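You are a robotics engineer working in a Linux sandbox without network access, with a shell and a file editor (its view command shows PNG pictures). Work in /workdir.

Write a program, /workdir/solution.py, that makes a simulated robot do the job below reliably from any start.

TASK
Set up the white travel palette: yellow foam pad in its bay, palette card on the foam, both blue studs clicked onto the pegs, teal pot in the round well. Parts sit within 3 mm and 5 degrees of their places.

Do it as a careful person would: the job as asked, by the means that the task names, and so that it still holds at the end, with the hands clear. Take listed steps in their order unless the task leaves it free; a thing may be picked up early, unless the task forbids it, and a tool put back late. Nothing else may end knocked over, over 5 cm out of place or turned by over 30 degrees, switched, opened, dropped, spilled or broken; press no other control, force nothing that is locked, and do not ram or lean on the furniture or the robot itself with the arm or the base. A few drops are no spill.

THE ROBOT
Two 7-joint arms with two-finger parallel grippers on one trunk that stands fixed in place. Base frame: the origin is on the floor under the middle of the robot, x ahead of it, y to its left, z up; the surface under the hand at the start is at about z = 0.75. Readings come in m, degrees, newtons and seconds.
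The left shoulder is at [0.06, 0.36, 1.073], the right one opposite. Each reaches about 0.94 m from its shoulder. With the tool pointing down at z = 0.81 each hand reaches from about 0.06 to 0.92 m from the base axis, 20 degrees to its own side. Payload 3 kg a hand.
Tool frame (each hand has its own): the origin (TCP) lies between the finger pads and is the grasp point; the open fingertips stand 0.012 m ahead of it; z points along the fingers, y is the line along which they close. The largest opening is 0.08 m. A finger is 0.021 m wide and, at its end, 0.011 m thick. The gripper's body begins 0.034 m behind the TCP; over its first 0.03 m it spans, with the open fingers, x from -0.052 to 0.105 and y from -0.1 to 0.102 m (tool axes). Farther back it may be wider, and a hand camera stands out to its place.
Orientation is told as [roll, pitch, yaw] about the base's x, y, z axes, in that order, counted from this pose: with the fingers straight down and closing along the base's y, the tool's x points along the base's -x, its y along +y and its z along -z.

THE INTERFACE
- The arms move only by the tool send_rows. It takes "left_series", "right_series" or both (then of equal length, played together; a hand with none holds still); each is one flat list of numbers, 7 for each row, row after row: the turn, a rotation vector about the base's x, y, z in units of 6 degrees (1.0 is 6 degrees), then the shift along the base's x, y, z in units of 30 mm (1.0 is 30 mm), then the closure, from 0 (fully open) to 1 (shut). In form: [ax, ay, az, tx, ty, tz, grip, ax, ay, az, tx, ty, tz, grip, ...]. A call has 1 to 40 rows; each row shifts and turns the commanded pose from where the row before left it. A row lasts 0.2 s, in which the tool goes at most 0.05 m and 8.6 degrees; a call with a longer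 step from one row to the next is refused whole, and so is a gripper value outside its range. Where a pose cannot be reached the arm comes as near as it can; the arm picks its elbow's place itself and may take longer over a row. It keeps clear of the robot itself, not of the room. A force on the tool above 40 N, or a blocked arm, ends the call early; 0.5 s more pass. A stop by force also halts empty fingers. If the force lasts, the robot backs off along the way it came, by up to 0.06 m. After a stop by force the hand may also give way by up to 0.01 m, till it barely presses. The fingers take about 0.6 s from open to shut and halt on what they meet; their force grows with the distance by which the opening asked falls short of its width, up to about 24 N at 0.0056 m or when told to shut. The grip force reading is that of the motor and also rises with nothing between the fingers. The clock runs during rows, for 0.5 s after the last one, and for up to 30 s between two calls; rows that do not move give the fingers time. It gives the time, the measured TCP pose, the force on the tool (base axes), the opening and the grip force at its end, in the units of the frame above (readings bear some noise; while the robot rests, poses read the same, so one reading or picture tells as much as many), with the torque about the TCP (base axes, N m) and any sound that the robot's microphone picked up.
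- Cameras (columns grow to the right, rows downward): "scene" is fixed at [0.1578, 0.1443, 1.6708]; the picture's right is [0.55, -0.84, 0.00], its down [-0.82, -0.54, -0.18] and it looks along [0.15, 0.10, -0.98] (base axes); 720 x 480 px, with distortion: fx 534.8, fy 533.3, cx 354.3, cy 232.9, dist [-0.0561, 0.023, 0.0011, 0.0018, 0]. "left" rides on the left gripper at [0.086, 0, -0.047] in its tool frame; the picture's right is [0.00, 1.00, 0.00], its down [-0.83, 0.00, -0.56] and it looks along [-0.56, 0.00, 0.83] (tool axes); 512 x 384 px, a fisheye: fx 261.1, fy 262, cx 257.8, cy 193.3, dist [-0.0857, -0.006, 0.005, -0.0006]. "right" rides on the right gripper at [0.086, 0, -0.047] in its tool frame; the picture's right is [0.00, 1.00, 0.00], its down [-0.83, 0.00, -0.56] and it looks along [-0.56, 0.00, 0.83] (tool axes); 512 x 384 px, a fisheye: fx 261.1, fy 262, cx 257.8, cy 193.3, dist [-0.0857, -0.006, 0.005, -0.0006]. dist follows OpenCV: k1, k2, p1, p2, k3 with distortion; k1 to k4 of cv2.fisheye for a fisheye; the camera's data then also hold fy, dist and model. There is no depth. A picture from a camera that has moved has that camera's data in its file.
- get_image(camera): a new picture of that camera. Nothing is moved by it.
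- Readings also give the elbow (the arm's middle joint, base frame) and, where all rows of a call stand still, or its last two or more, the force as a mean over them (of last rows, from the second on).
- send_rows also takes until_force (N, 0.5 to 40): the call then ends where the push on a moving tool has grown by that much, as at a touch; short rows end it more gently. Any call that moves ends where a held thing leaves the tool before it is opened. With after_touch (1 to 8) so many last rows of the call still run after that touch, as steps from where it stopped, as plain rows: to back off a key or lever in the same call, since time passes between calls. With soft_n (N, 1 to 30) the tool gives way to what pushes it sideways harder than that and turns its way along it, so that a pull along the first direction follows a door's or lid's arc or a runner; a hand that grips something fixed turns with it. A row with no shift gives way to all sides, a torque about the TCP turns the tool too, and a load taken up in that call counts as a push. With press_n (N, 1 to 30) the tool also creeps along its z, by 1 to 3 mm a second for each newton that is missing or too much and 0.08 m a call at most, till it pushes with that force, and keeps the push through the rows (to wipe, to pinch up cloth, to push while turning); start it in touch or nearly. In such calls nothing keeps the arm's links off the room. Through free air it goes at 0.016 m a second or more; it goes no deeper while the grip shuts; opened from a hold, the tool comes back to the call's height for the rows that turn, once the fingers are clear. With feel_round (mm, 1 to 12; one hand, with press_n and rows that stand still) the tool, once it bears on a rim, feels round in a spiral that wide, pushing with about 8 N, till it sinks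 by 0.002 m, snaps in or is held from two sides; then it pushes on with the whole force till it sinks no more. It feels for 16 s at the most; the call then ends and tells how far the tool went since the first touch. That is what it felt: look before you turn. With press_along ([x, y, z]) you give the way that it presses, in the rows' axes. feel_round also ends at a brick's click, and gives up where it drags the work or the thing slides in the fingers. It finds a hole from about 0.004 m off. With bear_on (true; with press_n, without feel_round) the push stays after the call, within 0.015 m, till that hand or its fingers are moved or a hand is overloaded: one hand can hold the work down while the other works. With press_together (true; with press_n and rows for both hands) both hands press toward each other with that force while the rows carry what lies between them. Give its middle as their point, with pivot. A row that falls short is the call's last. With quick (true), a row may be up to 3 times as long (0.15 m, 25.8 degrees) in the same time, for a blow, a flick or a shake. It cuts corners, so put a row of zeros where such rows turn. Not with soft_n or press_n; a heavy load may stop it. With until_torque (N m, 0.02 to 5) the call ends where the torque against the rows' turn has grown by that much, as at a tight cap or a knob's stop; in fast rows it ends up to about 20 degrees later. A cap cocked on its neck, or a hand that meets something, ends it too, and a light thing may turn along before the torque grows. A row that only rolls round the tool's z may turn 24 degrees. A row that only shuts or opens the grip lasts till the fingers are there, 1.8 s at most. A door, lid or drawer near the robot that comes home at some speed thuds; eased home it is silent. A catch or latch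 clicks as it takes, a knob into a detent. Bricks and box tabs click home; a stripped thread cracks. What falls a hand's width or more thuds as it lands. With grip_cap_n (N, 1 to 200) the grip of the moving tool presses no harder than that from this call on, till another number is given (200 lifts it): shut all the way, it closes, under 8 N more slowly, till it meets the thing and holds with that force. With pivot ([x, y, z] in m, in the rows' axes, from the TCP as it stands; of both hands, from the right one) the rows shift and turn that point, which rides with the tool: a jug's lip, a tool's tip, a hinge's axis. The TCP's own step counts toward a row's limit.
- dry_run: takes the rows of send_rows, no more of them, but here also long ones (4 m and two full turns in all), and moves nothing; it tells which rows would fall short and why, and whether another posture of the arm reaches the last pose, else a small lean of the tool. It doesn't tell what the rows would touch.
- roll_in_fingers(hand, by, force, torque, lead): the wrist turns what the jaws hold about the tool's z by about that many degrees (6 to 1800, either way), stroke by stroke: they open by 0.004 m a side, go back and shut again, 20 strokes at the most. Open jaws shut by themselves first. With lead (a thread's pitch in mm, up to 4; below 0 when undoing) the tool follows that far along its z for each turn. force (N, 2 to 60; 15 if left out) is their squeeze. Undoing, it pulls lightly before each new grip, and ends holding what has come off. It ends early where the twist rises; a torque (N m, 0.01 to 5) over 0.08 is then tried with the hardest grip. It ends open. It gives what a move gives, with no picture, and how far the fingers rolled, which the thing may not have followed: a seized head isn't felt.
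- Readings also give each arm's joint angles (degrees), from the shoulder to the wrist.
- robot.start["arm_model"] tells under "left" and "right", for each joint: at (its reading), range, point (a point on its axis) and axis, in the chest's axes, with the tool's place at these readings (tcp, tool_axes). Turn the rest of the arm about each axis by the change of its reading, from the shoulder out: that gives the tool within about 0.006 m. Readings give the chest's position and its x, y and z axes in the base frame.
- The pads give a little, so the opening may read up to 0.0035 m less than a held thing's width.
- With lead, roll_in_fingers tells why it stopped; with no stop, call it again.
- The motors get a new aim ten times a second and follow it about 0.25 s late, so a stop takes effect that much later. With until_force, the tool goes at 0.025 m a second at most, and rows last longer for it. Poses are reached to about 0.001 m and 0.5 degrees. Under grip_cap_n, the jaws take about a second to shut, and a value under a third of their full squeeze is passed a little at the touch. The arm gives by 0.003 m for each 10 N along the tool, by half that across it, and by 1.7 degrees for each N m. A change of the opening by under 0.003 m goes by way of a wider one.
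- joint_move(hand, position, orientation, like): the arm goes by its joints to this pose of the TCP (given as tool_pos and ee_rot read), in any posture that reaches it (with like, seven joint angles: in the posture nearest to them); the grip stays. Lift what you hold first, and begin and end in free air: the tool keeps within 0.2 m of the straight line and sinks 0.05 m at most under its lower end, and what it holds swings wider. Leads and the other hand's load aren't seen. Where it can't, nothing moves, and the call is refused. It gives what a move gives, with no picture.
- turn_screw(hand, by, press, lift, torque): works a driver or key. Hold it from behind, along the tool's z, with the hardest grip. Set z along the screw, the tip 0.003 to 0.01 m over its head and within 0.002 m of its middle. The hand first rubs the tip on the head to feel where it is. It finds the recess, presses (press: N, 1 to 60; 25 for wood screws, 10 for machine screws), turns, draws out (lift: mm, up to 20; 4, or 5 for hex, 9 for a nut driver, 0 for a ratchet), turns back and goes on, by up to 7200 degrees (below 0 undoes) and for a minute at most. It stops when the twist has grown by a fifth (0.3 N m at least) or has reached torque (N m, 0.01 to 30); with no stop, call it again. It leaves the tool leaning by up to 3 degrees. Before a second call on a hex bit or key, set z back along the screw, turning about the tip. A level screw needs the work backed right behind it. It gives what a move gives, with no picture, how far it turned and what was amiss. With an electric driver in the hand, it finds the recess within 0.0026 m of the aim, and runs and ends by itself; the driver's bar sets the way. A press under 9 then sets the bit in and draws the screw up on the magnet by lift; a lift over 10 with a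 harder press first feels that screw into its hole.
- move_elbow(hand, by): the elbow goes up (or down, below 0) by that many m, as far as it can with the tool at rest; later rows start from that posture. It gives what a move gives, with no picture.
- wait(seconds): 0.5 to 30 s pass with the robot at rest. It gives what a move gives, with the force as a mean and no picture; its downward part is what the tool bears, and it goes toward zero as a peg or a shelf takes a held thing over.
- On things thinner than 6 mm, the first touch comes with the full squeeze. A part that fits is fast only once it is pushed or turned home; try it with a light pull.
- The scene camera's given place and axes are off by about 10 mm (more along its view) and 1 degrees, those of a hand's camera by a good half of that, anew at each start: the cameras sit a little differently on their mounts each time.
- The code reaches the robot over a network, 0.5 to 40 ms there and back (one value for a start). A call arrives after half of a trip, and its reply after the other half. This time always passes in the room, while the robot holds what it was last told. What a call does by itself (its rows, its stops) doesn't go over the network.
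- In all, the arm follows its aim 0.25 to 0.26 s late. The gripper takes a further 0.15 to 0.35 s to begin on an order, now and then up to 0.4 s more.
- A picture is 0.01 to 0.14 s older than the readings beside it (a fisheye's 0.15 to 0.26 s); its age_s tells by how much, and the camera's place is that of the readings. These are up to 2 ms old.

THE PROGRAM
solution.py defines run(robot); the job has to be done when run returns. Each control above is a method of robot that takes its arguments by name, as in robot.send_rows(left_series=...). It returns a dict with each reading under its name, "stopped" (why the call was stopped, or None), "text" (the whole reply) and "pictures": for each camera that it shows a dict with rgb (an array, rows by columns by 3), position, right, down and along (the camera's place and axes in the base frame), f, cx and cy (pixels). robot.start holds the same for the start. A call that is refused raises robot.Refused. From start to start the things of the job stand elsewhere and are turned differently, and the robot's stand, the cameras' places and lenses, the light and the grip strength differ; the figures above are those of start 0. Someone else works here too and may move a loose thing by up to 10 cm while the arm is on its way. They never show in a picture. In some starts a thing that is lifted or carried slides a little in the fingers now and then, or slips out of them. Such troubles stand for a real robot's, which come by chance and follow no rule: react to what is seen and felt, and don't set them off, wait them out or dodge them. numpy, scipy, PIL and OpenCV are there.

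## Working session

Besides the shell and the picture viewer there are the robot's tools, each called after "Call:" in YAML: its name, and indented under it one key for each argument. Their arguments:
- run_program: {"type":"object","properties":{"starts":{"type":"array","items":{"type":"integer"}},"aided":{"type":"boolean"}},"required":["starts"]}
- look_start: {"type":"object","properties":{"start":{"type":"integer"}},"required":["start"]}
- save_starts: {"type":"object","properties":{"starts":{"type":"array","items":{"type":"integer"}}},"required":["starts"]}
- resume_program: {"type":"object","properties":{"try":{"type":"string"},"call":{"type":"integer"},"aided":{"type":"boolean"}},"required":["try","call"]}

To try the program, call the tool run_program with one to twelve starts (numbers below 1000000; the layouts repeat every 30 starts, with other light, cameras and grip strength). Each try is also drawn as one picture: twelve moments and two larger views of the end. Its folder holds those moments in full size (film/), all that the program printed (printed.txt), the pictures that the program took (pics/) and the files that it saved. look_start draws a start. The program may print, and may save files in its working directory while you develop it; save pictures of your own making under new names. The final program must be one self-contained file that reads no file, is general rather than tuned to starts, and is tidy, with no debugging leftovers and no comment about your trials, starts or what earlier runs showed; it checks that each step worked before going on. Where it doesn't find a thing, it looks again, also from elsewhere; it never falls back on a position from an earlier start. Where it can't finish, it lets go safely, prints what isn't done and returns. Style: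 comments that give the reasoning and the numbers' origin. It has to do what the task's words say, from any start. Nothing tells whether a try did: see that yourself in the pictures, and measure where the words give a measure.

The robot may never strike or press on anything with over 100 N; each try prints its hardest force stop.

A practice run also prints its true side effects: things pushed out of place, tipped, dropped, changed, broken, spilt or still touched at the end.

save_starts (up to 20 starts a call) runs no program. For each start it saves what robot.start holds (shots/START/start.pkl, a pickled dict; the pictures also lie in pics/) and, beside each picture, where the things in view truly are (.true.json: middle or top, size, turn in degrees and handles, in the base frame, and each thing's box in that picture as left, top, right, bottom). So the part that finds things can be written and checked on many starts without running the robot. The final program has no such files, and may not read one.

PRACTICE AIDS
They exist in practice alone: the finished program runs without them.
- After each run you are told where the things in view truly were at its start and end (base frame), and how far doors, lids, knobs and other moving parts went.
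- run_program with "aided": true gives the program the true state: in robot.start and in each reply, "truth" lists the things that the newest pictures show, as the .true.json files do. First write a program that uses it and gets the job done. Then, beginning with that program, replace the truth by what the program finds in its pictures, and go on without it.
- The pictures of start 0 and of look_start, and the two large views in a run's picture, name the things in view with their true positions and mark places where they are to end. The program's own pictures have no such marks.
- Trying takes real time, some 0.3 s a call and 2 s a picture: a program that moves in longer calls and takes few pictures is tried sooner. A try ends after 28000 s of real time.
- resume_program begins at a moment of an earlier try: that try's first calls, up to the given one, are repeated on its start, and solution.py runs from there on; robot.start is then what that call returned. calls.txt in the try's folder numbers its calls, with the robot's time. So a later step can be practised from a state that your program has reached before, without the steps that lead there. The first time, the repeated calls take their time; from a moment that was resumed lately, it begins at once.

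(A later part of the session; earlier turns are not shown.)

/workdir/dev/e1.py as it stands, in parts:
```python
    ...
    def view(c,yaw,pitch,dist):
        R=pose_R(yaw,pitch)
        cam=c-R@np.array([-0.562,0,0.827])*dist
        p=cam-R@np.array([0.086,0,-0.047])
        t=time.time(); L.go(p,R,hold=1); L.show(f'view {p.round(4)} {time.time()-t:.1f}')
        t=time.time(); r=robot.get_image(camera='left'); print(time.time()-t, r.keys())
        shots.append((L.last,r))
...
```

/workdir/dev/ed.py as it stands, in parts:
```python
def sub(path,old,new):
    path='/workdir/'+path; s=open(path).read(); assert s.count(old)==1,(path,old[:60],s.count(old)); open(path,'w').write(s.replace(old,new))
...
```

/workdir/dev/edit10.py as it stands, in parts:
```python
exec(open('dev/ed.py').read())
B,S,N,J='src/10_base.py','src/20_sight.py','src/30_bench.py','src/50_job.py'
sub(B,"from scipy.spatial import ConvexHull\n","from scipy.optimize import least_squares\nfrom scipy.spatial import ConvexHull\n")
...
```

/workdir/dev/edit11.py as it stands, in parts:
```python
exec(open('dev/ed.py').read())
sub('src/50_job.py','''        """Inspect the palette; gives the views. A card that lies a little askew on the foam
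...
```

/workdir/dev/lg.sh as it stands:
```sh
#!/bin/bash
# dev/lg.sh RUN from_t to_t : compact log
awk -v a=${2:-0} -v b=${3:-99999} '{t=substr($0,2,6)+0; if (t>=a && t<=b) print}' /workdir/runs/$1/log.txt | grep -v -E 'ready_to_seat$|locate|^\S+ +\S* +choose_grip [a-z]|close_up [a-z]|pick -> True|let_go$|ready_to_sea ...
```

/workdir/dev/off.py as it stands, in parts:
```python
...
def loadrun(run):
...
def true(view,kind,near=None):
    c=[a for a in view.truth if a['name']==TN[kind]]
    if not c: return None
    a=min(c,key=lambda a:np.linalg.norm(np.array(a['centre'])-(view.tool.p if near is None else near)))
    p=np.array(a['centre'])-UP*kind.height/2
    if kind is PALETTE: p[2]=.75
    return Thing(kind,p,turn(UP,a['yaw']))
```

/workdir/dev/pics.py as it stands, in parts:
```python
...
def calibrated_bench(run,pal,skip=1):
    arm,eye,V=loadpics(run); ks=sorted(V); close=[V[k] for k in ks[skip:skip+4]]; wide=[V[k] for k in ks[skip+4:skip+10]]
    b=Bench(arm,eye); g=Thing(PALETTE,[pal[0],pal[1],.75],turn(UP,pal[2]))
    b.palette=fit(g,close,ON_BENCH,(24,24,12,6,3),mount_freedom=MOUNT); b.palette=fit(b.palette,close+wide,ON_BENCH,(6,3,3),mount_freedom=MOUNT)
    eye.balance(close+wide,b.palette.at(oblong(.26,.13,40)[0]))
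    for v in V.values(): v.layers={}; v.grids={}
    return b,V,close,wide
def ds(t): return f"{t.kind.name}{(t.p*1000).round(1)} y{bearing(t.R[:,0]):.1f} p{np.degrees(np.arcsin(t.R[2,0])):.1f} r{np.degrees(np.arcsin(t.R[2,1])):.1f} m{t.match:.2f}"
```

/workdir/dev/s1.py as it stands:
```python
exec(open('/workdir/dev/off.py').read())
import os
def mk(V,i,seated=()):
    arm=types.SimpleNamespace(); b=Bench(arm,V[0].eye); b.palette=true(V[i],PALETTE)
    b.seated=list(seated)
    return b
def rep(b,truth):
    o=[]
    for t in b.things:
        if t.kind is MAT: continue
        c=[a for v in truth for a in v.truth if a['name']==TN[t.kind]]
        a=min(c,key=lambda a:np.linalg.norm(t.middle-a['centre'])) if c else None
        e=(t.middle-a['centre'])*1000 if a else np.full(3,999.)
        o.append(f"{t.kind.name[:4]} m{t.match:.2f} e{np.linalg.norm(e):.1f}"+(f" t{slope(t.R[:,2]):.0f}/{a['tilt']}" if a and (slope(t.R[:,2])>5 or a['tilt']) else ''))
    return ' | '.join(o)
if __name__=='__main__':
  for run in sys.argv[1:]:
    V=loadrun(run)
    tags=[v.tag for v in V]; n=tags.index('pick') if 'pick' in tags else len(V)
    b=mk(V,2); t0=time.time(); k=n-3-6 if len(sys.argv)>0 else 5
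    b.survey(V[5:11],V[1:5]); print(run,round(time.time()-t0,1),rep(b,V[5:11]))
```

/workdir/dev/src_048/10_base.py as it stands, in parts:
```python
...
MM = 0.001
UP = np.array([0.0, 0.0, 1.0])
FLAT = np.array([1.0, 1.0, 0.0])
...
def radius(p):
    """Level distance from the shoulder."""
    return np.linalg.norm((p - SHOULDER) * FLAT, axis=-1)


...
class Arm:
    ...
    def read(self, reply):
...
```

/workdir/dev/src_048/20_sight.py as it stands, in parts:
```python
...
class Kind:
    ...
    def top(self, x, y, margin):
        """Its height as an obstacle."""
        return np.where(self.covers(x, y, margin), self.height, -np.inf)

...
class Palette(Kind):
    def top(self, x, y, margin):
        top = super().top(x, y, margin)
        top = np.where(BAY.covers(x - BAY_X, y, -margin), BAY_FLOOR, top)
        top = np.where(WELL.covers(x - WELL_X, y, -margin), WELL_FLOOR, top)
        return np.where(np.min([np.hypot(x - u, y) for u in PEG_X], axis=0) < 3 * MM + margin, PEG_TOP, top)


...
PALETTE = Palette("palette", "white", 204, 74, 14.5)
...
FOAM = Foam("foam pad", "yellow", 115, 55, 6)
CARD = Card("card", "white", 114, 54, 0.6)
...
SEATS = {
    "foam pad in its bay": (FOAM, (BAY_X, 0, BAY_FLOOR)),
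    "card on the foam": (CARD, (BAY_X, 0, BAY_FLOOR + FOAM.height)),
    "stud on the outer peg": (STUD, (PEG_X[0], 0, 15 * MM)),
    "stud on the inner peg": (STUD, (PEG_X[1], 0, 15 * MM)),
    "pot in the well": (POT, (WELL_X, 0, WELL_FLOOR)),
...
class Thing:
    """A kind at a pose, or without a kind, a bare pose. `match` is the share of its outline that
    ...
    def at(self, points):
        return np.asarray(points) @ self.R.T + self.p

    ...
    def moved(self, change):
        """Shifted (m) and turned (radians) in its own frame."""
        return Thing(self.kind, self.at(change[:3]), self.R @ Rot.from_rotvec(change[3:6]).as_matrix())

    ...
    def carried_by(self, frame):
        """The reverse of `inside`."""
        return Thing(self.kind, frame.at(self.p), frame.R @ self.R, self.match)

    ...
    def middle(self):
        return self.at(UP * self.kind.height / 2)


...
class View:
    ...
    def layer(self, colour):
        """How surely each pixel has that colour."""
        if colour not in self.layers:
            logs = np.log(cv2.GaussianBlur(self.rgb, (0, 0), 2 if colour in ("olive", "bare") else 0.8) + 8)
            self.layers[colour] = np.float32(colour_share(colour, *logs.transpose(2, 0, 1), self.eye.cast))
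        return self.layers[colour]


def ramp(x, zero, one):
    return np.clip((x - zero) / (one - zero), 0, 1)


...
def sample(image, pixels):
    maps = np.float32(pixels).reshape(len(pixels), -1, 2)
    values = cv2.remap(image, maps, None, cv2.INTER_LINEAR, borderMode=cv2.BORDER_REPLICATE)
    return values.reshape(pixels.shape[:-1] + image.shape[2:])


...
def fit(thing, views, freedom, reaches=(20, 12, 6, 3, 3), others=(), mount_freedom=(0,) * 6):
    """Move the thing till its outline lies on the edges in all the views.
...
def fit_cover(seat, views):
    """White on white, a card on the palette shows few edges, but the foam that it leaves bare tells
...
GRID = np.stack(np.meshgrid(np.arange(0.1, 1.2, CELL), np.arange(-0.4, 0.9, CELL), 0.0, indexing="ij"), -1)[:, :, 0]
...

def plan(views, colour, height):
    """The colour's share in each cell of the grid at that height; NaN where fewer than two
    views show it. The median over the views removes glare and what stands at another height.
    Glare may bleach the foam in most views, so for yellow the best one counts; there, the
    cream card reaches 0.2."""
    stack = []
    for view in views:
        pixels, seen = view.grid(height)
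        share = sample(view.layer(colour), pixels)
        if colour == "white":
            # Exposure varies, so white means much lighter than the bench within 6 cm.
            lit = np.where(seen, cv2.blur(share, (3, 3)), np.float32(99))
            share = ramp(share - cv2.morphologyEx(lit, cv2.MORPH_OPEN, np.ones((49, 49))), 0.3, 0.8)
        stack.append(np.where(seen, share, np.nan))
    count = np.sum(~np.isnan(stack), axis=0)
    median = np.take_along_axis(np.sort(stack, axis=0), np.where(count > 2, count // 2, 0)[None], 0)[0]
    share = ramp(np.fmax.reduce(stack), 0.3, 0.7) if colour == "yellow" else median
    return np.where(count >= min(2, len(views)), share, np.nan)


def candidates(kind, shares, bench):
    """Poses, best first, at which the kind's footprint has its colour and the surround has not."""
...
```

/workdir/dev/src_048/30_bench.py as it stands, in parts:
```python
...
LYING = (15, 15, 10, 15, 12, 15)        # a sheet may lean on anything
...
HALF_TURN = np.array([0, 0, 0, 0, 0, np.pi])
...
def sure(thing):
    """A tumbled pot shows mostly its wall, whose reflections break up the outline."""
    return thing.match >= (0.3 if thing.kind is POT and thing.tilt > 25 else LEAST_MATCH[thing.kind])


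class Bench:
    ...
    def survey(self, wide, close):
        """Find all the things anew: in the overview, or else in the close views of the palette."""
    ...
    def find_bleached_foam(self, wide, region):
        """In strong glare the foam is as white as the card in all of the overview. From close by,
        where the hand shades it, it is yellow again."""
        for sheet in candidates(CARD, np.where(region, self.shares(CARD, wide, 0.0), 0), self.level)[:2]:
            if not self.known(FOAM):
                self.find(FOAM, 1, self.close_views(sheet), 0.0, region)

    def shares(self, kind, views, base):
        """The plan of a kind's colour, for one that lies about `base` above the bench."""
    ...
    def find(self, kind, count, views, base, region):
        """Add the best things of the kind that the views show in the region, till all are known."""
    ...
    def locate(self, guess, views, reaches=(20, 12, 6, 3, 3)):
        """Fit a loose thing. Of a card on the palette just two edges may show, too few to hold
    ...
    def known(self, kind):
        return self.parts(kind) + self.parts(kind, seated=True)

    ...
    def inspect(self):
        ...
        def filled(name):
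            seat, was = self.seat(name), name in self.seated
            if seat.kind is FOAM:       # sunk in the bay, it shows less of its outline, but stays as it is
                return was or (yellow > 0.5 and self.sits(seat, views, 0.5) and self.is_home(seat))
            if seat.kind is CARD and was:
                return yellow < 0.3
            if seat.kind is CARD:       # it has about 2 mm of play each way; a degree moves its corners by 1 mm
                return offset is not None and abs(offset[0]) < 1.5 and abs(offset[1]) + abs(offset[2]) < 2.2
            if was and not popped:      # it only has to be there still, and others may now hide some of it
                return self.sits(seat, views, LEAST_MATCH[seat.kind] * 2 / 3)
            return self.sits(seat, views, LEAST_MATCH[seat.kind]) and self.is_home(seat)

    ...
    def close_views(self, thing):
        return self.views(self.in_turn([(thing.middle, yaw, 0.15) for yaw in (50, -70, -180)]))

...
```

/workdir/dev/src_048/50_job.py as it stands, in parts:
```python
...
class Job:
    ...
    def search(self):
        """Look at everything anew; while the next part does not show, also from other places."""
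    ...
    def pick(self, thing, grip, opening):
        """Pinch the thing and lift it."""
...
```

```bash
cd /workdir; cat > dev/edit12.py <<'EOF'
exec(open('dev/ed.py').read())
sub('src/20_sight.py','''        share = sample(view.layer(colour), pixels)
        if colour == "white":
            # Exposure varies, so white means much lighter than the bench within 6 cm.
            lit = np.where(seen, cv2.blur(share, (3, 3)), np.float32(99))
            share = ramp(share - cv2.morphologyEx(lit, cv2.MORPH_OPEN, np.ones((49, 49))), 0.3, 0.8)
''','''        share = sample(view.layer(colour), pixels)
        if colour == "white":           # in green too: in their weakest channel, coloured things are very dark
            share = np.minimum(stands_out(share, seen), stands_out(sample(view.layer("light"), pixels), seen))
''')
sub('src/20_sight.py','''def plan(views, colour, height):
''','''def stands_out(lightness, seen):
    """Exposure varies, so this asks whether a cell is much lighter than the bench within 6 cm."""
    lit = np.where(seen, cv2.blur(lightness, (3, 3)), np.float32(99))
    return ramp(lightness - cv2.morphologyEx(lit, cv2.MORPH_OPEN, np.ones((49, 49))), 0.3, 0.8)


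def plan(views, colour, height):
''')
EOF
python3 dev/edit12.py; for r in 027_start162 027_start169 040_start393 042_start423 045_start621; do echo == $r; grep -B2 -A7 'find_bleached_foam' runs/$r/log.txt | cut -c1-150; done
```

```text
== 027_start162
[  44.3]     fit well[629.7  89.1 764.5] y0.0 p0.0 r0.0 m0.00
[  44.3]   survey
[  44.3]     find_bleached_foam 
[  59.3]       pictures 13 .. 15
[  71.2]       pictures 16 .. 18
[  71.2]      foam pad[819.9 228.5 757.2] y84.6 p1.6 r-11.0 m0.96 ERR[ 0.3 -0.5  0.1] -0.4
[  71.2]      card[841.  284.9 761.1] y2.8 p11.0 r-1.2 m0.94 ERR[-0.1 -0.   0.4] -0.2
[  71.2]      stud[778.3 134.3 750.2] y-0.0 p0.2 r1.1 m0.85 ERR[-0.7  0.2  0.2] 0.0
[  71.2]      stud[671.9 304.2 749.5] y-0.0 p-1.1 r-3.0 m0.84 ERR[-0.9 -0.4 -0.5] 0.0
[  71.2]      pot[774.7  52.5 749.6] y-0.0 p0.2 r8.0 m0.86 ERR[-0.3  1.5 -0.6] 0.0
== 027_start169
[  36.8]     fit well[452.4  70.2 764.5] y0.0 p0.0 r0.0 m0.73
[  36.8]   survey
[  36.8]     find_bleached_foam 
[  53.3]       pictures 11 .. 13
[  53.3]      foam pad[684.5 173.9 760.5] y19.5 p9.4 r-1.2 m1.00 ERR[ 0.  -0.2  0.4] 0.5
[  53.3]      card[580.7 427.1 750.2] y126.0 p0.2 r-0.2 m1.00 ERR[-0.3  0.1  0.5] 0.0
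[  53.3]      stud[531.8 109.  749.8] y-0.1 p-3.2 r-2.1 m0.82 ERR[ 0.2 -0.7 -0.2] 0.0
[  53.3]      stud[577.4 -28.5 750.6] y0.0 p-0.7 r4.2 m0.82 ERR[ 0.5 -0.   0.6] 0.0
[  53.3]      pot[583.8  29.3 749.5] y0.0 p-0.5 r5.4 m0.81 ERR[-0.1  0.9 -0.6] 0.0
[  53.3]      pad rest[499.9 342.3 750. ] y-0.0 p0.0 r0.0 m0.82 ERR[-0.1  0.3  0. ] -0.0
== 040_start393
[  50.5]     fit well[656.4  29.6 764.5] y0.0 p0.0 r0.0 m0.79
[  50.5]   survey
[  50.5]     find_bleached_foam 
[  67.8]       pictures 12 .. 14
[  67.8]      foam pad[872.  176.5 761. ] y101.3 p-0.2 r-8.0 m0.89 ERR[-0.5  0.4 -0. ] 0.3
[  67.8]      card[845.9 202.3 758.2] y29.0 p6.7 r-2.6 m1.00 ERR[-0.1  0.3  0.5] -0.0
[  67.8]      stud[743.  187.3 750.6] y0.0 p0.9 r-0.7 m0.82 ERR[-0.1  0.4  0.6] 0.0
[  67.8]      stud[806.3 304.4 750.3] y0.0 p-1.1 r1.8 m0.80 ERR[-0.6  0.2  0.3] 0.0
[  67.8]      pot[784.9  34.5 750.1] y0.1 p-1.0 r7.9 m0.79 ERR[-0.8  1.5 -0. ] 0.0
[  67.8]      pad rest[700. 342. 750.] y-0.0 p0.0 r0.0 m0.85 ERR[-0. -0.  0.] -0.0
== 042_start423
[  48.8]     fit well[656.5  29.4 764.5] y0.0 p0.0 r0.0 m0.63
[  48.8]   survey
[  48.8]     find_bleached_foam 
[  65.5]       pictures 12 .. 14
[  65.5]      foam pad[871.8 176.5 761. ] y101.2 p-0.3 r-7.3 m0.94 ERR[-0.6  0.4 -0. ] 0.2
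[  65.5]      card[845.9 202.2 757.7] y29.1 p6.7 r-2.3 m1.00 ERR[-0.2  0.2 -0. ] 0.1
[  65.5]      stud[805.9 303.2 750.4] y-0.1 p-2.6 r-6.1 m0.91 ERR[-0.8 -0.   0.4] 0.0
[  65.5]      stud[742.9 187.5 749.9] y0.0 p-0.4 r1.2 m0.91 ERR[-0.1  0.4 -0.1] 0.0
[  65.5]      pot[784.8  34.  749.6] y0.1 p-1.4 r7.5 m0.78 ERR[-0.8  1.1 -0.5] 0.0
[  65.5]      pad rest[700.  341.9 750. ] y-0.0 p0.0 r0.0 m0.94 ERR[-0.  -0.1  0. ] -0.0
== 045_start621
[  50.7]     fit well[647.8  38.3 764.5] y0.0 p0.0 r0.0 m0.84
[  50.7]   survey
[  50.7]     find_bleached_foam 
[  70.4]       pictures 12 .. 14
[  85.2]       pictures 15 .. 17
[  85.2]      foam pad[641.9 298.7 762.8] y157.2 p6.1 r-14.7 m0.97 ERR[-0.1 -0.1 -0.3] 0.2
[  85.2]      card[794.9 375.  757.4] y3.5 p6.9 r-0.7 m0.98 ERR[-0.2 -0.   0.7] -0.5
[  85.2]      stud[775.5 232.4 751.1] y-0.0 p-2.2 r-0.1 m0.88 ERR[-0.2  0.4  1.1] 0.0
[  85.2]      stud[748.9 157.3 750.9] y0.0 p-0.5 r1.8 m0.81 ERR[-0.   0.   0.9] 0.0
[  85.2]      pot[746.4  41.4 749.9] y-0.2 p2.8 r9.9 m0.76 ERR[ 0.7  2.8 -0.3] 0.0
```

```bash
cd /workdir; cat > dev/w2.py <<'EOF'
exec(open('/workdir/dev/pics.py').read())
exec(open('/workdir/dev/s1.py').read().split("if __name__")[0].split('\n',1)[1])
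def test(name,b,wide,closes):
    region=(radius(GRID)<.92)&(GRID[...,0]<b.palette.p[0]+.38)&(GRID[...,0]>b.palette.p[0]-.1); print('==',name)
    for g in candidates(CARD,np.where(region,b.shares(CARD,wide,0.),0),.75):
        g0=ds(g); g.p[2]=.755; top=b.locate(g,wide); print('  ',g0,'->',ds(top))
        for close in closes:
            aim=np.mean([v.place for v in close],axis=0)
            if np.linalg.norm((aim-top.p)*FLAT)>.05 or top.match<.4: continue
            foam=fit(Thing(FOAM,top.at(UP*(CARD.height-FOAM.height)),top.R),wide+close,LYING,(6,3,3))
            print('        ',ds(foam),'yellow %.2f'%np.nanmean(plan(close,'yellow',foam.middle[2])[foam.top(GRID,-5*MM)>0]))
b,V,close,wide=calibrated_bench('048_start1072',(.631,.12,-79),skip=2)
ks=sorted(V); pick=lambda a,c:[V[k] for k in ks[a-1:c]]
for n,W in (('w1',wide),('w2',pick(22,27)),('w3',pick(37,42))): test(n,b,W,[pick(13,15),pick(43,45)])
for run,k,n in (('027_start162',13,2),('027_start169',11,1),('040_start393',12,1),('042_start423',12,1),('045_start621',12,2)):
    V=loadrun(run); test(run,mk(V,k-8),V[k-6:k],[V[k+3*i:k+3*i+3] for i in range(n)])
EOF
python3 dev/w2.py
```

```text
== w1
   card[732.5 400.  750. ] y98.2 p0.0 r0.0 m0.60 -> card[734.1 388.1 761.7] y96.3 p4.4 r15.9 m0.96
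         foam pad[732.8 388.1 757. ] y96.4 p4.5 r15.7 m0.85 yellow 0.00
   card[687.5 315.  750. ] y154.4 p0.0 r0.0 m0.45 -> card[689.3 313.7 762.6] y154.1 p0.0 r-17.3 m0.97
         foam pad[690.2 315.  758.4] y154.1 p0.0 r-17.6 m0.90 yellow 0.76
   card[702.5 425.  750. ] y7.0 p0.0 r0.0 m0.44 -> card[702.5 418.5 758.3] y5.1 p0.7 r16.6 m0.60
         foam pad[702.3 421.8 748.7] y8.5 p-1.1 r11.8 m0.36 yellow 0.01
   card[737.5 362.5 750. ] y98.2 p0.0 r0.0 m0.42 -> card[734.1 388.1 761.7] y96.4 p4.4 r15.9 m0.96
         foam pad[732.8 388.1 757. ] y96.4 p4.5 r15.7 m0.85 yellow 0.00
== w2
   card[732.5 400.  750. ] y98.2 p0.0 r0.0 m0.59 -> card[734.1 387.8 762.3] y96.4 p4.4 r15.7 m0.96
         foam pad[732.7 388.  757.1] y96.4 p4.6 r15.7 m0.85 yellow 0.00
   card[687.5 315.  750. ] y154.4 p0.0 r0.0 m0.46 -> card[689.4 313.6 763.2] y154.2 p0.0 r-17.3 m0.97
         foam pad[690.2 315.  758.4] y154.1 p0.0 r-17.5 m0.91 yellow 0.76
   card[702.5 425.  750. ] y7.0 p0.0 r0.0 m0.43 -> card[702.4 418.2 758.3] y4.9 p1.0 r18.3 m0.64
         foam pad[702.7 422.1 749. ] y8.5 p-1.2 r8.9 m0.38 yellow 0.01
   card[737.5 362.5 750. ] y98.2 p0.0 r0.0 m0.42 -> card[734.1 387.8 762.4] y96.4 p4.4 r15.8 m0.96
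         foam pad[732.7 388.  757.1] y96.4 p4.6 r15.7 m0.85 yellow 0.00
== w3
   card[687.5 312.5 750. ] y154.4 p0.0 r0.0 m0.71 -> card[689.2 313.6 762.8] y154.0 p0.1 r-17.3 m0.98
         foam pad[690.2 315.  758.5] y154.1 p0.1 r-17.5 m0.89 yellow 0.76
   card[905.  55. 750.] y63.2 p0.0 r0.0 m0.52 -> card[902.8  53.5 764.8] y55.6 p7.6 r20.9 m0.27
   card[735. 395. 750.] y98.2 p0.0 r0.0 m0.50 -> card[734.  387.8 762. ] y96.4 p4.4 r16.5 m0.97
         foam pad[732.7 388.1 757.1] y96.4 p4.6 r15.6 m0.83 yellow 0.00
   card[730. 190. 750.] y0.0 p0.0 r0.0 m0.48 -> card[725.6 165.7 748.4] y17.1 p-1.3 r-10.0 m0.24Traceback (most recent call last):
  File "/workdir/dev/w2.py", line 16, in <module>
    V=loadrun(run); test(run,mk(V,k-8),V[k-6:k],[V[k+3*i:k+3*i+3] for i in range(n)])
  File "<string>", line 48, in loadrun
FileNotFoundError: [Errno 2] No such file or directory: '/workdir/runs/027_start162/data.pkl'
```

```bash
cd /workdir; sed -i "s/('027_start162',13,2),('027_start169',11,1),//; s/^for n,W in (('w1'.*$//" dev/w2.py; python3 dev/w2.py
```

```text
== 040_start393
   card[842.5 200.  750. ] y28.1 p0.0 r0.0 m0.71 -> card[845.9 202.4 758.3] y29.0 p6.7 r-2.6 m0.98
         foam pad[846.4 202.1 752.7] y28.9 p7.3 r-1.7 m0.94 yellow 0.58
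   card[875. 175. 750.] y98.2 p0.0 r0.0 m0.55 -> card[871.3 176.2 766.9] y101.0 p0.8 r-7.0 m0.84
         foam pad[872.  176.4 760.9] y101.3 p-0.1 r-7.9 m0.84 yellow 0.69
   card[697.5 255.  750. ] y0.0 p0.0 r0.0 m0.46 -> card[689.4 262.6 748.8] y25.8 p-4.1 r-2.9 m0.05
   card[862.5  32.5 750. ] y0.0 p0.0 r0.0 m0.43 -> card[864.2  28.6 771. ] y-17.6 p9.6 r-8.1 m0.16
== 042_start423
   card[845.  202.5 750. ] y28.1 p0.0 r0.0 m0.73 -> card[845.9 202.2 757.7] y29.1 p6.7 r-2.3 m0.89
         foam pad[846.2 202.3 752.8] y29.0 p7.0 r-1.9 m0.84 yellow 0.58
   card[875. 175. 750.] y98.2 p0.0 r0.0 m0.55 -> card[871.4 175.9 766.2] y101.0 p0.8 r-7.1 m0.75
         foam pad[871.9 176.3 760.8] y101.2 p-0.0 r-7.1 m0.85 yellow 0.76
   card[865.  20. 750.] y112.3 p0.0 r0.0 m0.50 -> card[866.   26.  762.2] y121.7 p3.6 r15.6 m0.10
   card[697.5 285.  750. ] y0.0 p0.0 r0.0 m0.49 -> card[704.4 282.6 759.5] y0.0 p0.1 r6.7 m0.33
== 045_start621
   card[795. 375. 750.] y7.0 p0.0 r0.0 m0.71 -> card[794.8 375.  757.4] y3.5 p6.9 r-0.7 m0.98
         foam pad[795.6 374.9 752. ] y3.5 p6.7 r-0.3 m0.98 yellow 0.00
   card[640.  297.5 750. ] y161.4 p0.0 r0.0 m0.59 -> card[642.1 297.7 768.1] y156.8 p6.3 r-14.1 m0.95
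         foam pad[641.9 298.7 762.9] y157.2 p6.1 r-14.7 m0.95 yellow 1.00
   card[857.5  15.  750. ] y42.1 p0.0 r0.0 m0.43 -> card[848.6   6.  766.4] y52.6 p7.5 r16.8 m0.26
   card[602.5 305.  750. ] y168.4 p0.0 r0.0 m0.41 -> card[642.1 297.7 768.1] y156.9 p6.3 r-14.1 m0.95
         foam pad[641.9 298.7 762.9] y157.2 p6.1 r-14.7 m0.95 yellow 1.00
```

```bash
cd /workdir; cat > dev/edit13.py <<'EOF'
exec(open('dev/ed.py').read())
sub('src/30_bench.py','''        where the hand shades it, it is yellow again."""
        for sheet in candidates(CARD, np.where(region, self.shares(CARD, wide, 0.0), 0), self.level)[:2]:
            if not self.known(FOAM):
                self.find(FOAM, 1, self.close_views(sheet), 0.0, region)
''','''        where the hand shades it, it is yellow again. If only a part is, its white outline places it."""
        for guess in candidates(CARD, np.where(region, self.shares(CARD, wide, 0.0), 0), self.level):
            sheet = self.locate(Thing(CARD, guess.p + FOAM.height * UP, guess.R), wide)
            if self.known(FOAM) or sheet.match < 0.45:
                continue
            close = self.close_views(sheet)
            self.find(FOAM, 1, close, 0.0, region)
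            foam = fit(Thing(FOAM, sheet.at(-FOAM.height * UP), sheet.R), wide + close, LYING, (6, 3, 3))
            yellow = plan(close, FOAM.colour, foam.middle[2])[foam.top(GRID) > 0] > 0.5
            if not self.known(FOAM) and sure(foam) and np.mean(yellow) > 0.2:
                self.things.append(foam)
''')
EOF
python3 dev/edit13.py; cat > dev/w2.py <<'EOF'
exec(open('/workdir/dev/pics.py').read())
exec(open('/workdir/dev/s1.py').read().split("if __name__")[0].split('\n',1)[1])
def test(name,b,wide,close,closes):
    b.things=[]
    b.close_views=lambda t:min(closes,key=lambda c:np.linalg.norm((np.mean([v.place for v in c],axis=0)-t.p)*FLAT))
    b.survey(wide,close); print(name,*[ds(t) for t in b.things],sep='\n    ')
b,V,close,wide=calibrated_bench('048_start1072',(.631,.12,-79),skip=2)
ks=sorted(V); pick=lambda a,c:[V[k] for k in ks[a-1:c]]
for n,W in (('w1',wide),('w3',pick(37,42))): test(n,b,W,close,[pick(13,15),pick(43,45)])
for run,k,n in (('040_start393',12,1),('042_start423',12,1),('045_start621',12,2)):
    V=loadrun(run); test(run,mk(V,k-8),V[k-6:k],V[k-10:k-6],[V[k+3*i:k+3*i+3] for i in range(n)])
EOF
python3 dev/w2.py | grep -v -E 'mat|stud|pot'
```

```text
w1
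    foam pad[690.2 315.  758.4] y154.1 p0.0 r-17.6 m0.90
    card[734.1 388.1 761.7] y96.4 p4.5 r15.8 m0.99
    pad rest[658.4 398.3 750. ] y7.2 p0.0 r0.0 m0.84
    lid[948.8 363.1 750. ] y90.8 p0.0 r0.0 m0.62
w3
    foam pad[690.2 315.  758.5] y154.1 p0.1 r-17.6 m0.89
    card[734.  387.8 762. ] y96.4 p4.5 r16.4 m1.00
    pad rest[658.6 398.2 750. ] y7.1 p0.0 r0.0 m0.80
    lid[949.5 362.9 750. ] y90.9 p0.0 r0.0 m0.61
040_start393
    foam pad[871.9 176.4 761. ] y101.3 p-0.1 r-7.9 m0.89
    card[845.9 202.3 758.2] y29.0 p6.7 r-2.6 m1.00
    pad rest[700.  341.9 750. ] y0.0 p0.0 r0.0 m0.84
    lid[976. 311. 750.] y95.7 p0.0 r0.0 m0.69
042_start423
    foam pad[871.8 176.5 761. ] y101.2 p-0.2 r-7.3 m0.94
    card[845.9 202.2 757.6] y29.1 p6.6 r-2.3 m1.00
    pad rest[700.  341.9 750. ] y-0.0 p0.0 r0.0 m0.92
    lid[975.7 311.  750. ] y95.7 p0.0 r0.0 m0.67
045_start621
    foam pad[641.9 298.7 762.8] y157.2 p6.1 r-14.8 m0.97
    card[794.8 375.  757.4] y3.5 p6.9 r-0.7 m0.98
    pad rest[650.1 342.6 750. ] y-0.3 p0.0 r0.0 m0.78
    lid[937.4 295.2 750. ] y87.2 p0.0 r0.0 m0.64
```

```bash
cd /workdir; dev/lg.sh 047_start626 76 300 | cut -c1-170 | grep -v -E 'pictures|stud|pot|lid|mat' | head -70
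```

```text
[76.4] feel -> 0.0
[76.4] fit palette[633.6 202.2 750. ] y-91.7 m0.99 ERR[-0.4 0.2 -3.8] 0.3
[76.4] level 750.0 mount [89.84 4.78 -52.97] cast [-0.04 0.06]
[76.4] === checkpoint call 30
[76.4] advance foam pad in its bay
[90.3] close_up -> foam pad[638. 433. 763.6] y54.9 p-0.0 r-29.7 m0.94 ERR[-0.2 -0.1 0.2] -0.1
[90.3] choose_grip -> (tool[632.4 437. 777.7] yaw -125 lean 23.7 st 0.451, 61.0)
[128.9] picture 15
[128.9] fit foam pad[638. 433. 763.6] y55.0 p-0.1 r-29.7 m0.87 ERR[-0.2 -0.2 0.2] -0.0
[128.9] pinch foam pad[638. 433. 763.6] y54.9 p-0.0 r-29.7 m0.94 ERR[-0.2 -0.1 0.2] -0.1 tool[632.4 437. 777.7] yaw -125 lean 23.7 st 0.451 61.0
[128.9] reach_down foam pad[638. 433. 763.6] y54.9 p-0.0 r-29.7 m0.94 ERR[-0.2 -0.1 0.2] -0.1 tool[632.4 437. 777.7] yaw -125 lean 23.7 st 0.451 61.0
[132.1] settle True [629.8 438.4 784.6] [-0.3 -0.2 0.5] [0.02 0.19 0.18]
[133.7] * touch [632.6 437.7 777.7] [-0.5, 0.3, -0.6] w 61.3
[138.4] jaws 0 -> 0.1 at [632.4 437.6 777.8] [-0.6 0. 0.4]
[138.4] !! Lost in pick 
[142.4] search
[142.4] review
[155.2] fit palette[633.5 202.1 750. ] y-91.7 m1.00 ERR[-0.5 0.1 -3.8] 0.3
[155.2] #### cover 0.0 [0. 0. 0.]
[155.2] seated []
[155.2] #### inspect 0 
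[155.2] review -> (?, ?, ?)
[176.8] survey
[176.8] foam pad[637.5 432.7 761.3] y55.3 p-0.5 r-22.3 m1.00 ERR[0.6 -0.6 0.1] 0.3
[176.8] card[847.5 219.6 758.1] y173.1 p-7.8 r0.0 m1.00 ERR[0.4 -0.4 0.3] 0.1
[176.8] pad rest[704.2 388.7 750. ] y-0.1 m0.87 ERR[0.2 -0.3 0. ] -0.1
[176.8] === checkpoint call 64
[176.8] advance foam pad in its bay
[200.3] close_up -> foam pad[637.4 432.9 760.8] y55.2 p-0.0 r-23.1 m0.99 ERR[0.4 -0.5 -0.4] 0.2
[200.3] choose_grip -> (tool[628.4 424.5 768.2] yaw -125 lean 8.1 st 0.474, 67.0)
[238.4] picture 28
[238.4] fit foam pad[637.1 432.9 760.7] y55.0 p0.0 r-23.1 m0.84 ERR[0.2 -0.5 -0.5] 0.0
[238.4] pinch foam pad[637.4 432.9 760.8] y55.2 p-0.0 r-23.1 m0.99 ERR[0.4 -0.5 -0.4] 0.2 tool[628.4 424.5 768.2] yaw -125 lean 8.1 st 0.474 67.0
[238.4] reach_down foam pad[637.4 432.9 760.8] y55.2 p-0.0 r-23.1 m0.99 ERR[0.4 -0.5 -0.4] 0.2 tool[628.4 424.5 768.2] yaw -125 lean 8.1 st 0.474 67.0
[243.2] settle True [627.7 425.1 774.9] [0.1 0. -0.2] [-0.18 -0.08 -0.19]
[244.8] * touch [627.4 425.5 768.4] [-0.3, -0.2, 1.1] w 67.5
[246.9] jaws 0 -> 54.0 at [627.3 425.5 768.4] [-1. 0.5 0.4]
[248.2] picture 29
[248.2] fit foam pad[635.9 433.4 780.3] y55.0 p-0.8 r-23.4 m0.67 ERR[-0. 0.1 -0.9] -0.0
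[248.2] held [11.9 0.8 8.1] [-0.1 -14.8] w 54.0
[248.2] ready_to_seat -> False
[248.2] set_down foam pad in its bay
[248.2] carry tool[730. 158.2 758.2] yaw -90 lean 0.1 st 0.620
[248.2] height 801 via []
[253.8] picture 30
[253.8] fit foam pad[734.4 170. 793.6] y89.6 p-1.1 r-16.0 m0.84 ERR[-0.4 0.1 -0.5] 0.6
[253.8] held [11.9 0.8 8.1] [-0.1 -14.8] w 54.0
[253.8] lower
[261.1] * touch [731.8 158.2 764.7] [0.5, -0.5, 0.1] w 54.0
[261.1] lower -> -0.5
[264.6] === checkpoint call 87
[264.6] advance foam pad in its bay
[278.2] close_up -> foam pad[733.1 170.3 750. ] y89.2 m1.00 ERR[0.1 0.3 0. ] 0.2
[278.2] choose_grip -> (tool[733.1 170.3 763.5] yaw -91 lean 0.0 st 0.619, 67.0)
[285.9] picture 34
[285.9] fit foam pad[733. 170.3 750. ] y89.2 m1.00 ERR[0. 0.3 0. ] 0.2
[285.9] pinch foam pad[733.1 170.3 750. ] y89.2 m1.00 ERR[0.1 0.3 0. ] 0.2 tool[733.1 170.3 763.5] yaw -91 lean 0.0 st 0.619 67.0
[285.9] reach_down foam pad[733.1 170.3 750. ] y89.2 m1.00 ERR[0.1 0.3 0. ] 0.2 tool[733.1 170.3 763.5] yaw -91 lean 0.0 st 0.619 67.0
[289.9] settle True [732.4 170.5 770. ] [-0.7 0.2 -0.5] [-0.2 0. -0.13]
[292.7] settle True [732.6 170. 763.8] [-0.5 -0.3 0.3] [0.3 -0. -0.13]
[294.8] jaws 0 -> 54.2 at [732.8 169.3 763.7] [0.6 -0.6 -1.2]
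[296.1] picture 35
[296.1] fit foam pad[732.5 171.3 766.9] y89.2 p0.1 r-0.0 m1.00 ERR[0.5 0.3 -0.1] 0.2
[296.1] held [1. -0. 13.7] [-0.1 -0. ] w 54.2
[296.1] place foam pad in its bay
[296.1] hover foam pad[634.2 224.3 758. ] y88.3 m0.00 ERR[-97.8 53.3 -9. ] -0.7
[296.1] carry tool[634.1 223.4 771.7] yaw -92 lean 0.1 st 0.510
[296.1] height 800 via []
[299.5] picture 36
[299.5] fit foam pad[634.7 222.1 787.9] y88.7 p-0.2 r-0.3 m0.94 ERR[-0.4 0.1 -0.1] -0.3
```

```bash
cd /workdir; cat > dev/w4.py <<'EOF'
# share of bare foam in every inspection in which the foam lies in the bay with no card on it
exec(open('/workdir/dev/s1.py').read().split("if __name__")[0])
import re
for run in sys.argv[1:]:
    run=run.split('/')[1]; L=open(f'runs/{run}/log.txt').read().split('\n'); V=None; o=[]
    for i,l in enumerate(L):
        if re.search(r"seated \['foam pad in it'\]",l):
            m=[re.search(r'pictures (\d+) \.\. (\d+)',x) for x in L[:i]]; m=[x for x in m if x][-1]
            V=V or loadrun(run); W=V[int(m[1]):int(m[2])+1]; P=true(W[0],PALETTE); C=true(W[0],CARD)
            if P is None or (C and P.top(C.p,.05)>0): continue
            F=true(W[0],FOAM)
            if F is None: continue
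            if (F.p-P.p)@P.R[:,0]>0: P=P.moved(HALF_TURN)
            o.append(round(float(fit_cover(Thing(*SEATS['card on the foam']).carried_by(P),W)[0]),2))
    print(run,*o[:2],flush=True)
EOF
ls runs/04[0-7]*/data.pkl runs/03*/data.pkl > /tmp/list; split -n l/2 /tmp/list /tmp/part_; time (python3 dev/w4.py $(cat /tmp/part_aa) > /tmp/w3a.txt 2>/tmp/e1 & python3 dev/w4.py $(cat /tmp/part_ab) > /tmp/w3b.txt 2>/tmp/e2; wait); cat /tmp/e1 /tmp/e2 | tail -3; cat /tmp/w3a.txt /tmp/w3b.txt | awk 'NF>1' | sort -k2 -n | head -12;  cat /tmp/w3a.txt /tmp/w3b.txt | awk 'NF>1' | wc -l
```

```text
047_start628 0.73 1.0
042_start435 0.83
044_start610 0.96
040_start393 0.99
046_start636 0.99
047_start624 0.99
031_start324 1.0
032_start334 1.0
032_start338 1.0
032_start340 1.0 1.0
032_start341 1.0 1.0
032_start350 1.0 1.0
85
real	0m18.906s
user	0m15.384s
sys	0m11.201s
```

```bash
cd /workdir; sed -i 's/return was or (yellow > 0.5 and self.sits/return was or (yellow > 0.3 and self.sits/' src/30_bench.py; grep -n 'yellow > 0.3' src/30_bench.py; dev/build.sh dev/log.py; python3 dev/smoke.py 031_start324 2>&1 | tail -2
```

```text
323:                return was or (yellow > 0.3 and self.sits(seat, views, 0.5) and self.is_home(seat))
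Not done: foam pad in its bay, card on the foam, stud on the outer peg, stud on the inner peg, pot in the well. Reason: Stuck('dev guard')
pictures 132 robot s 722.4000000000273 real s 39
```

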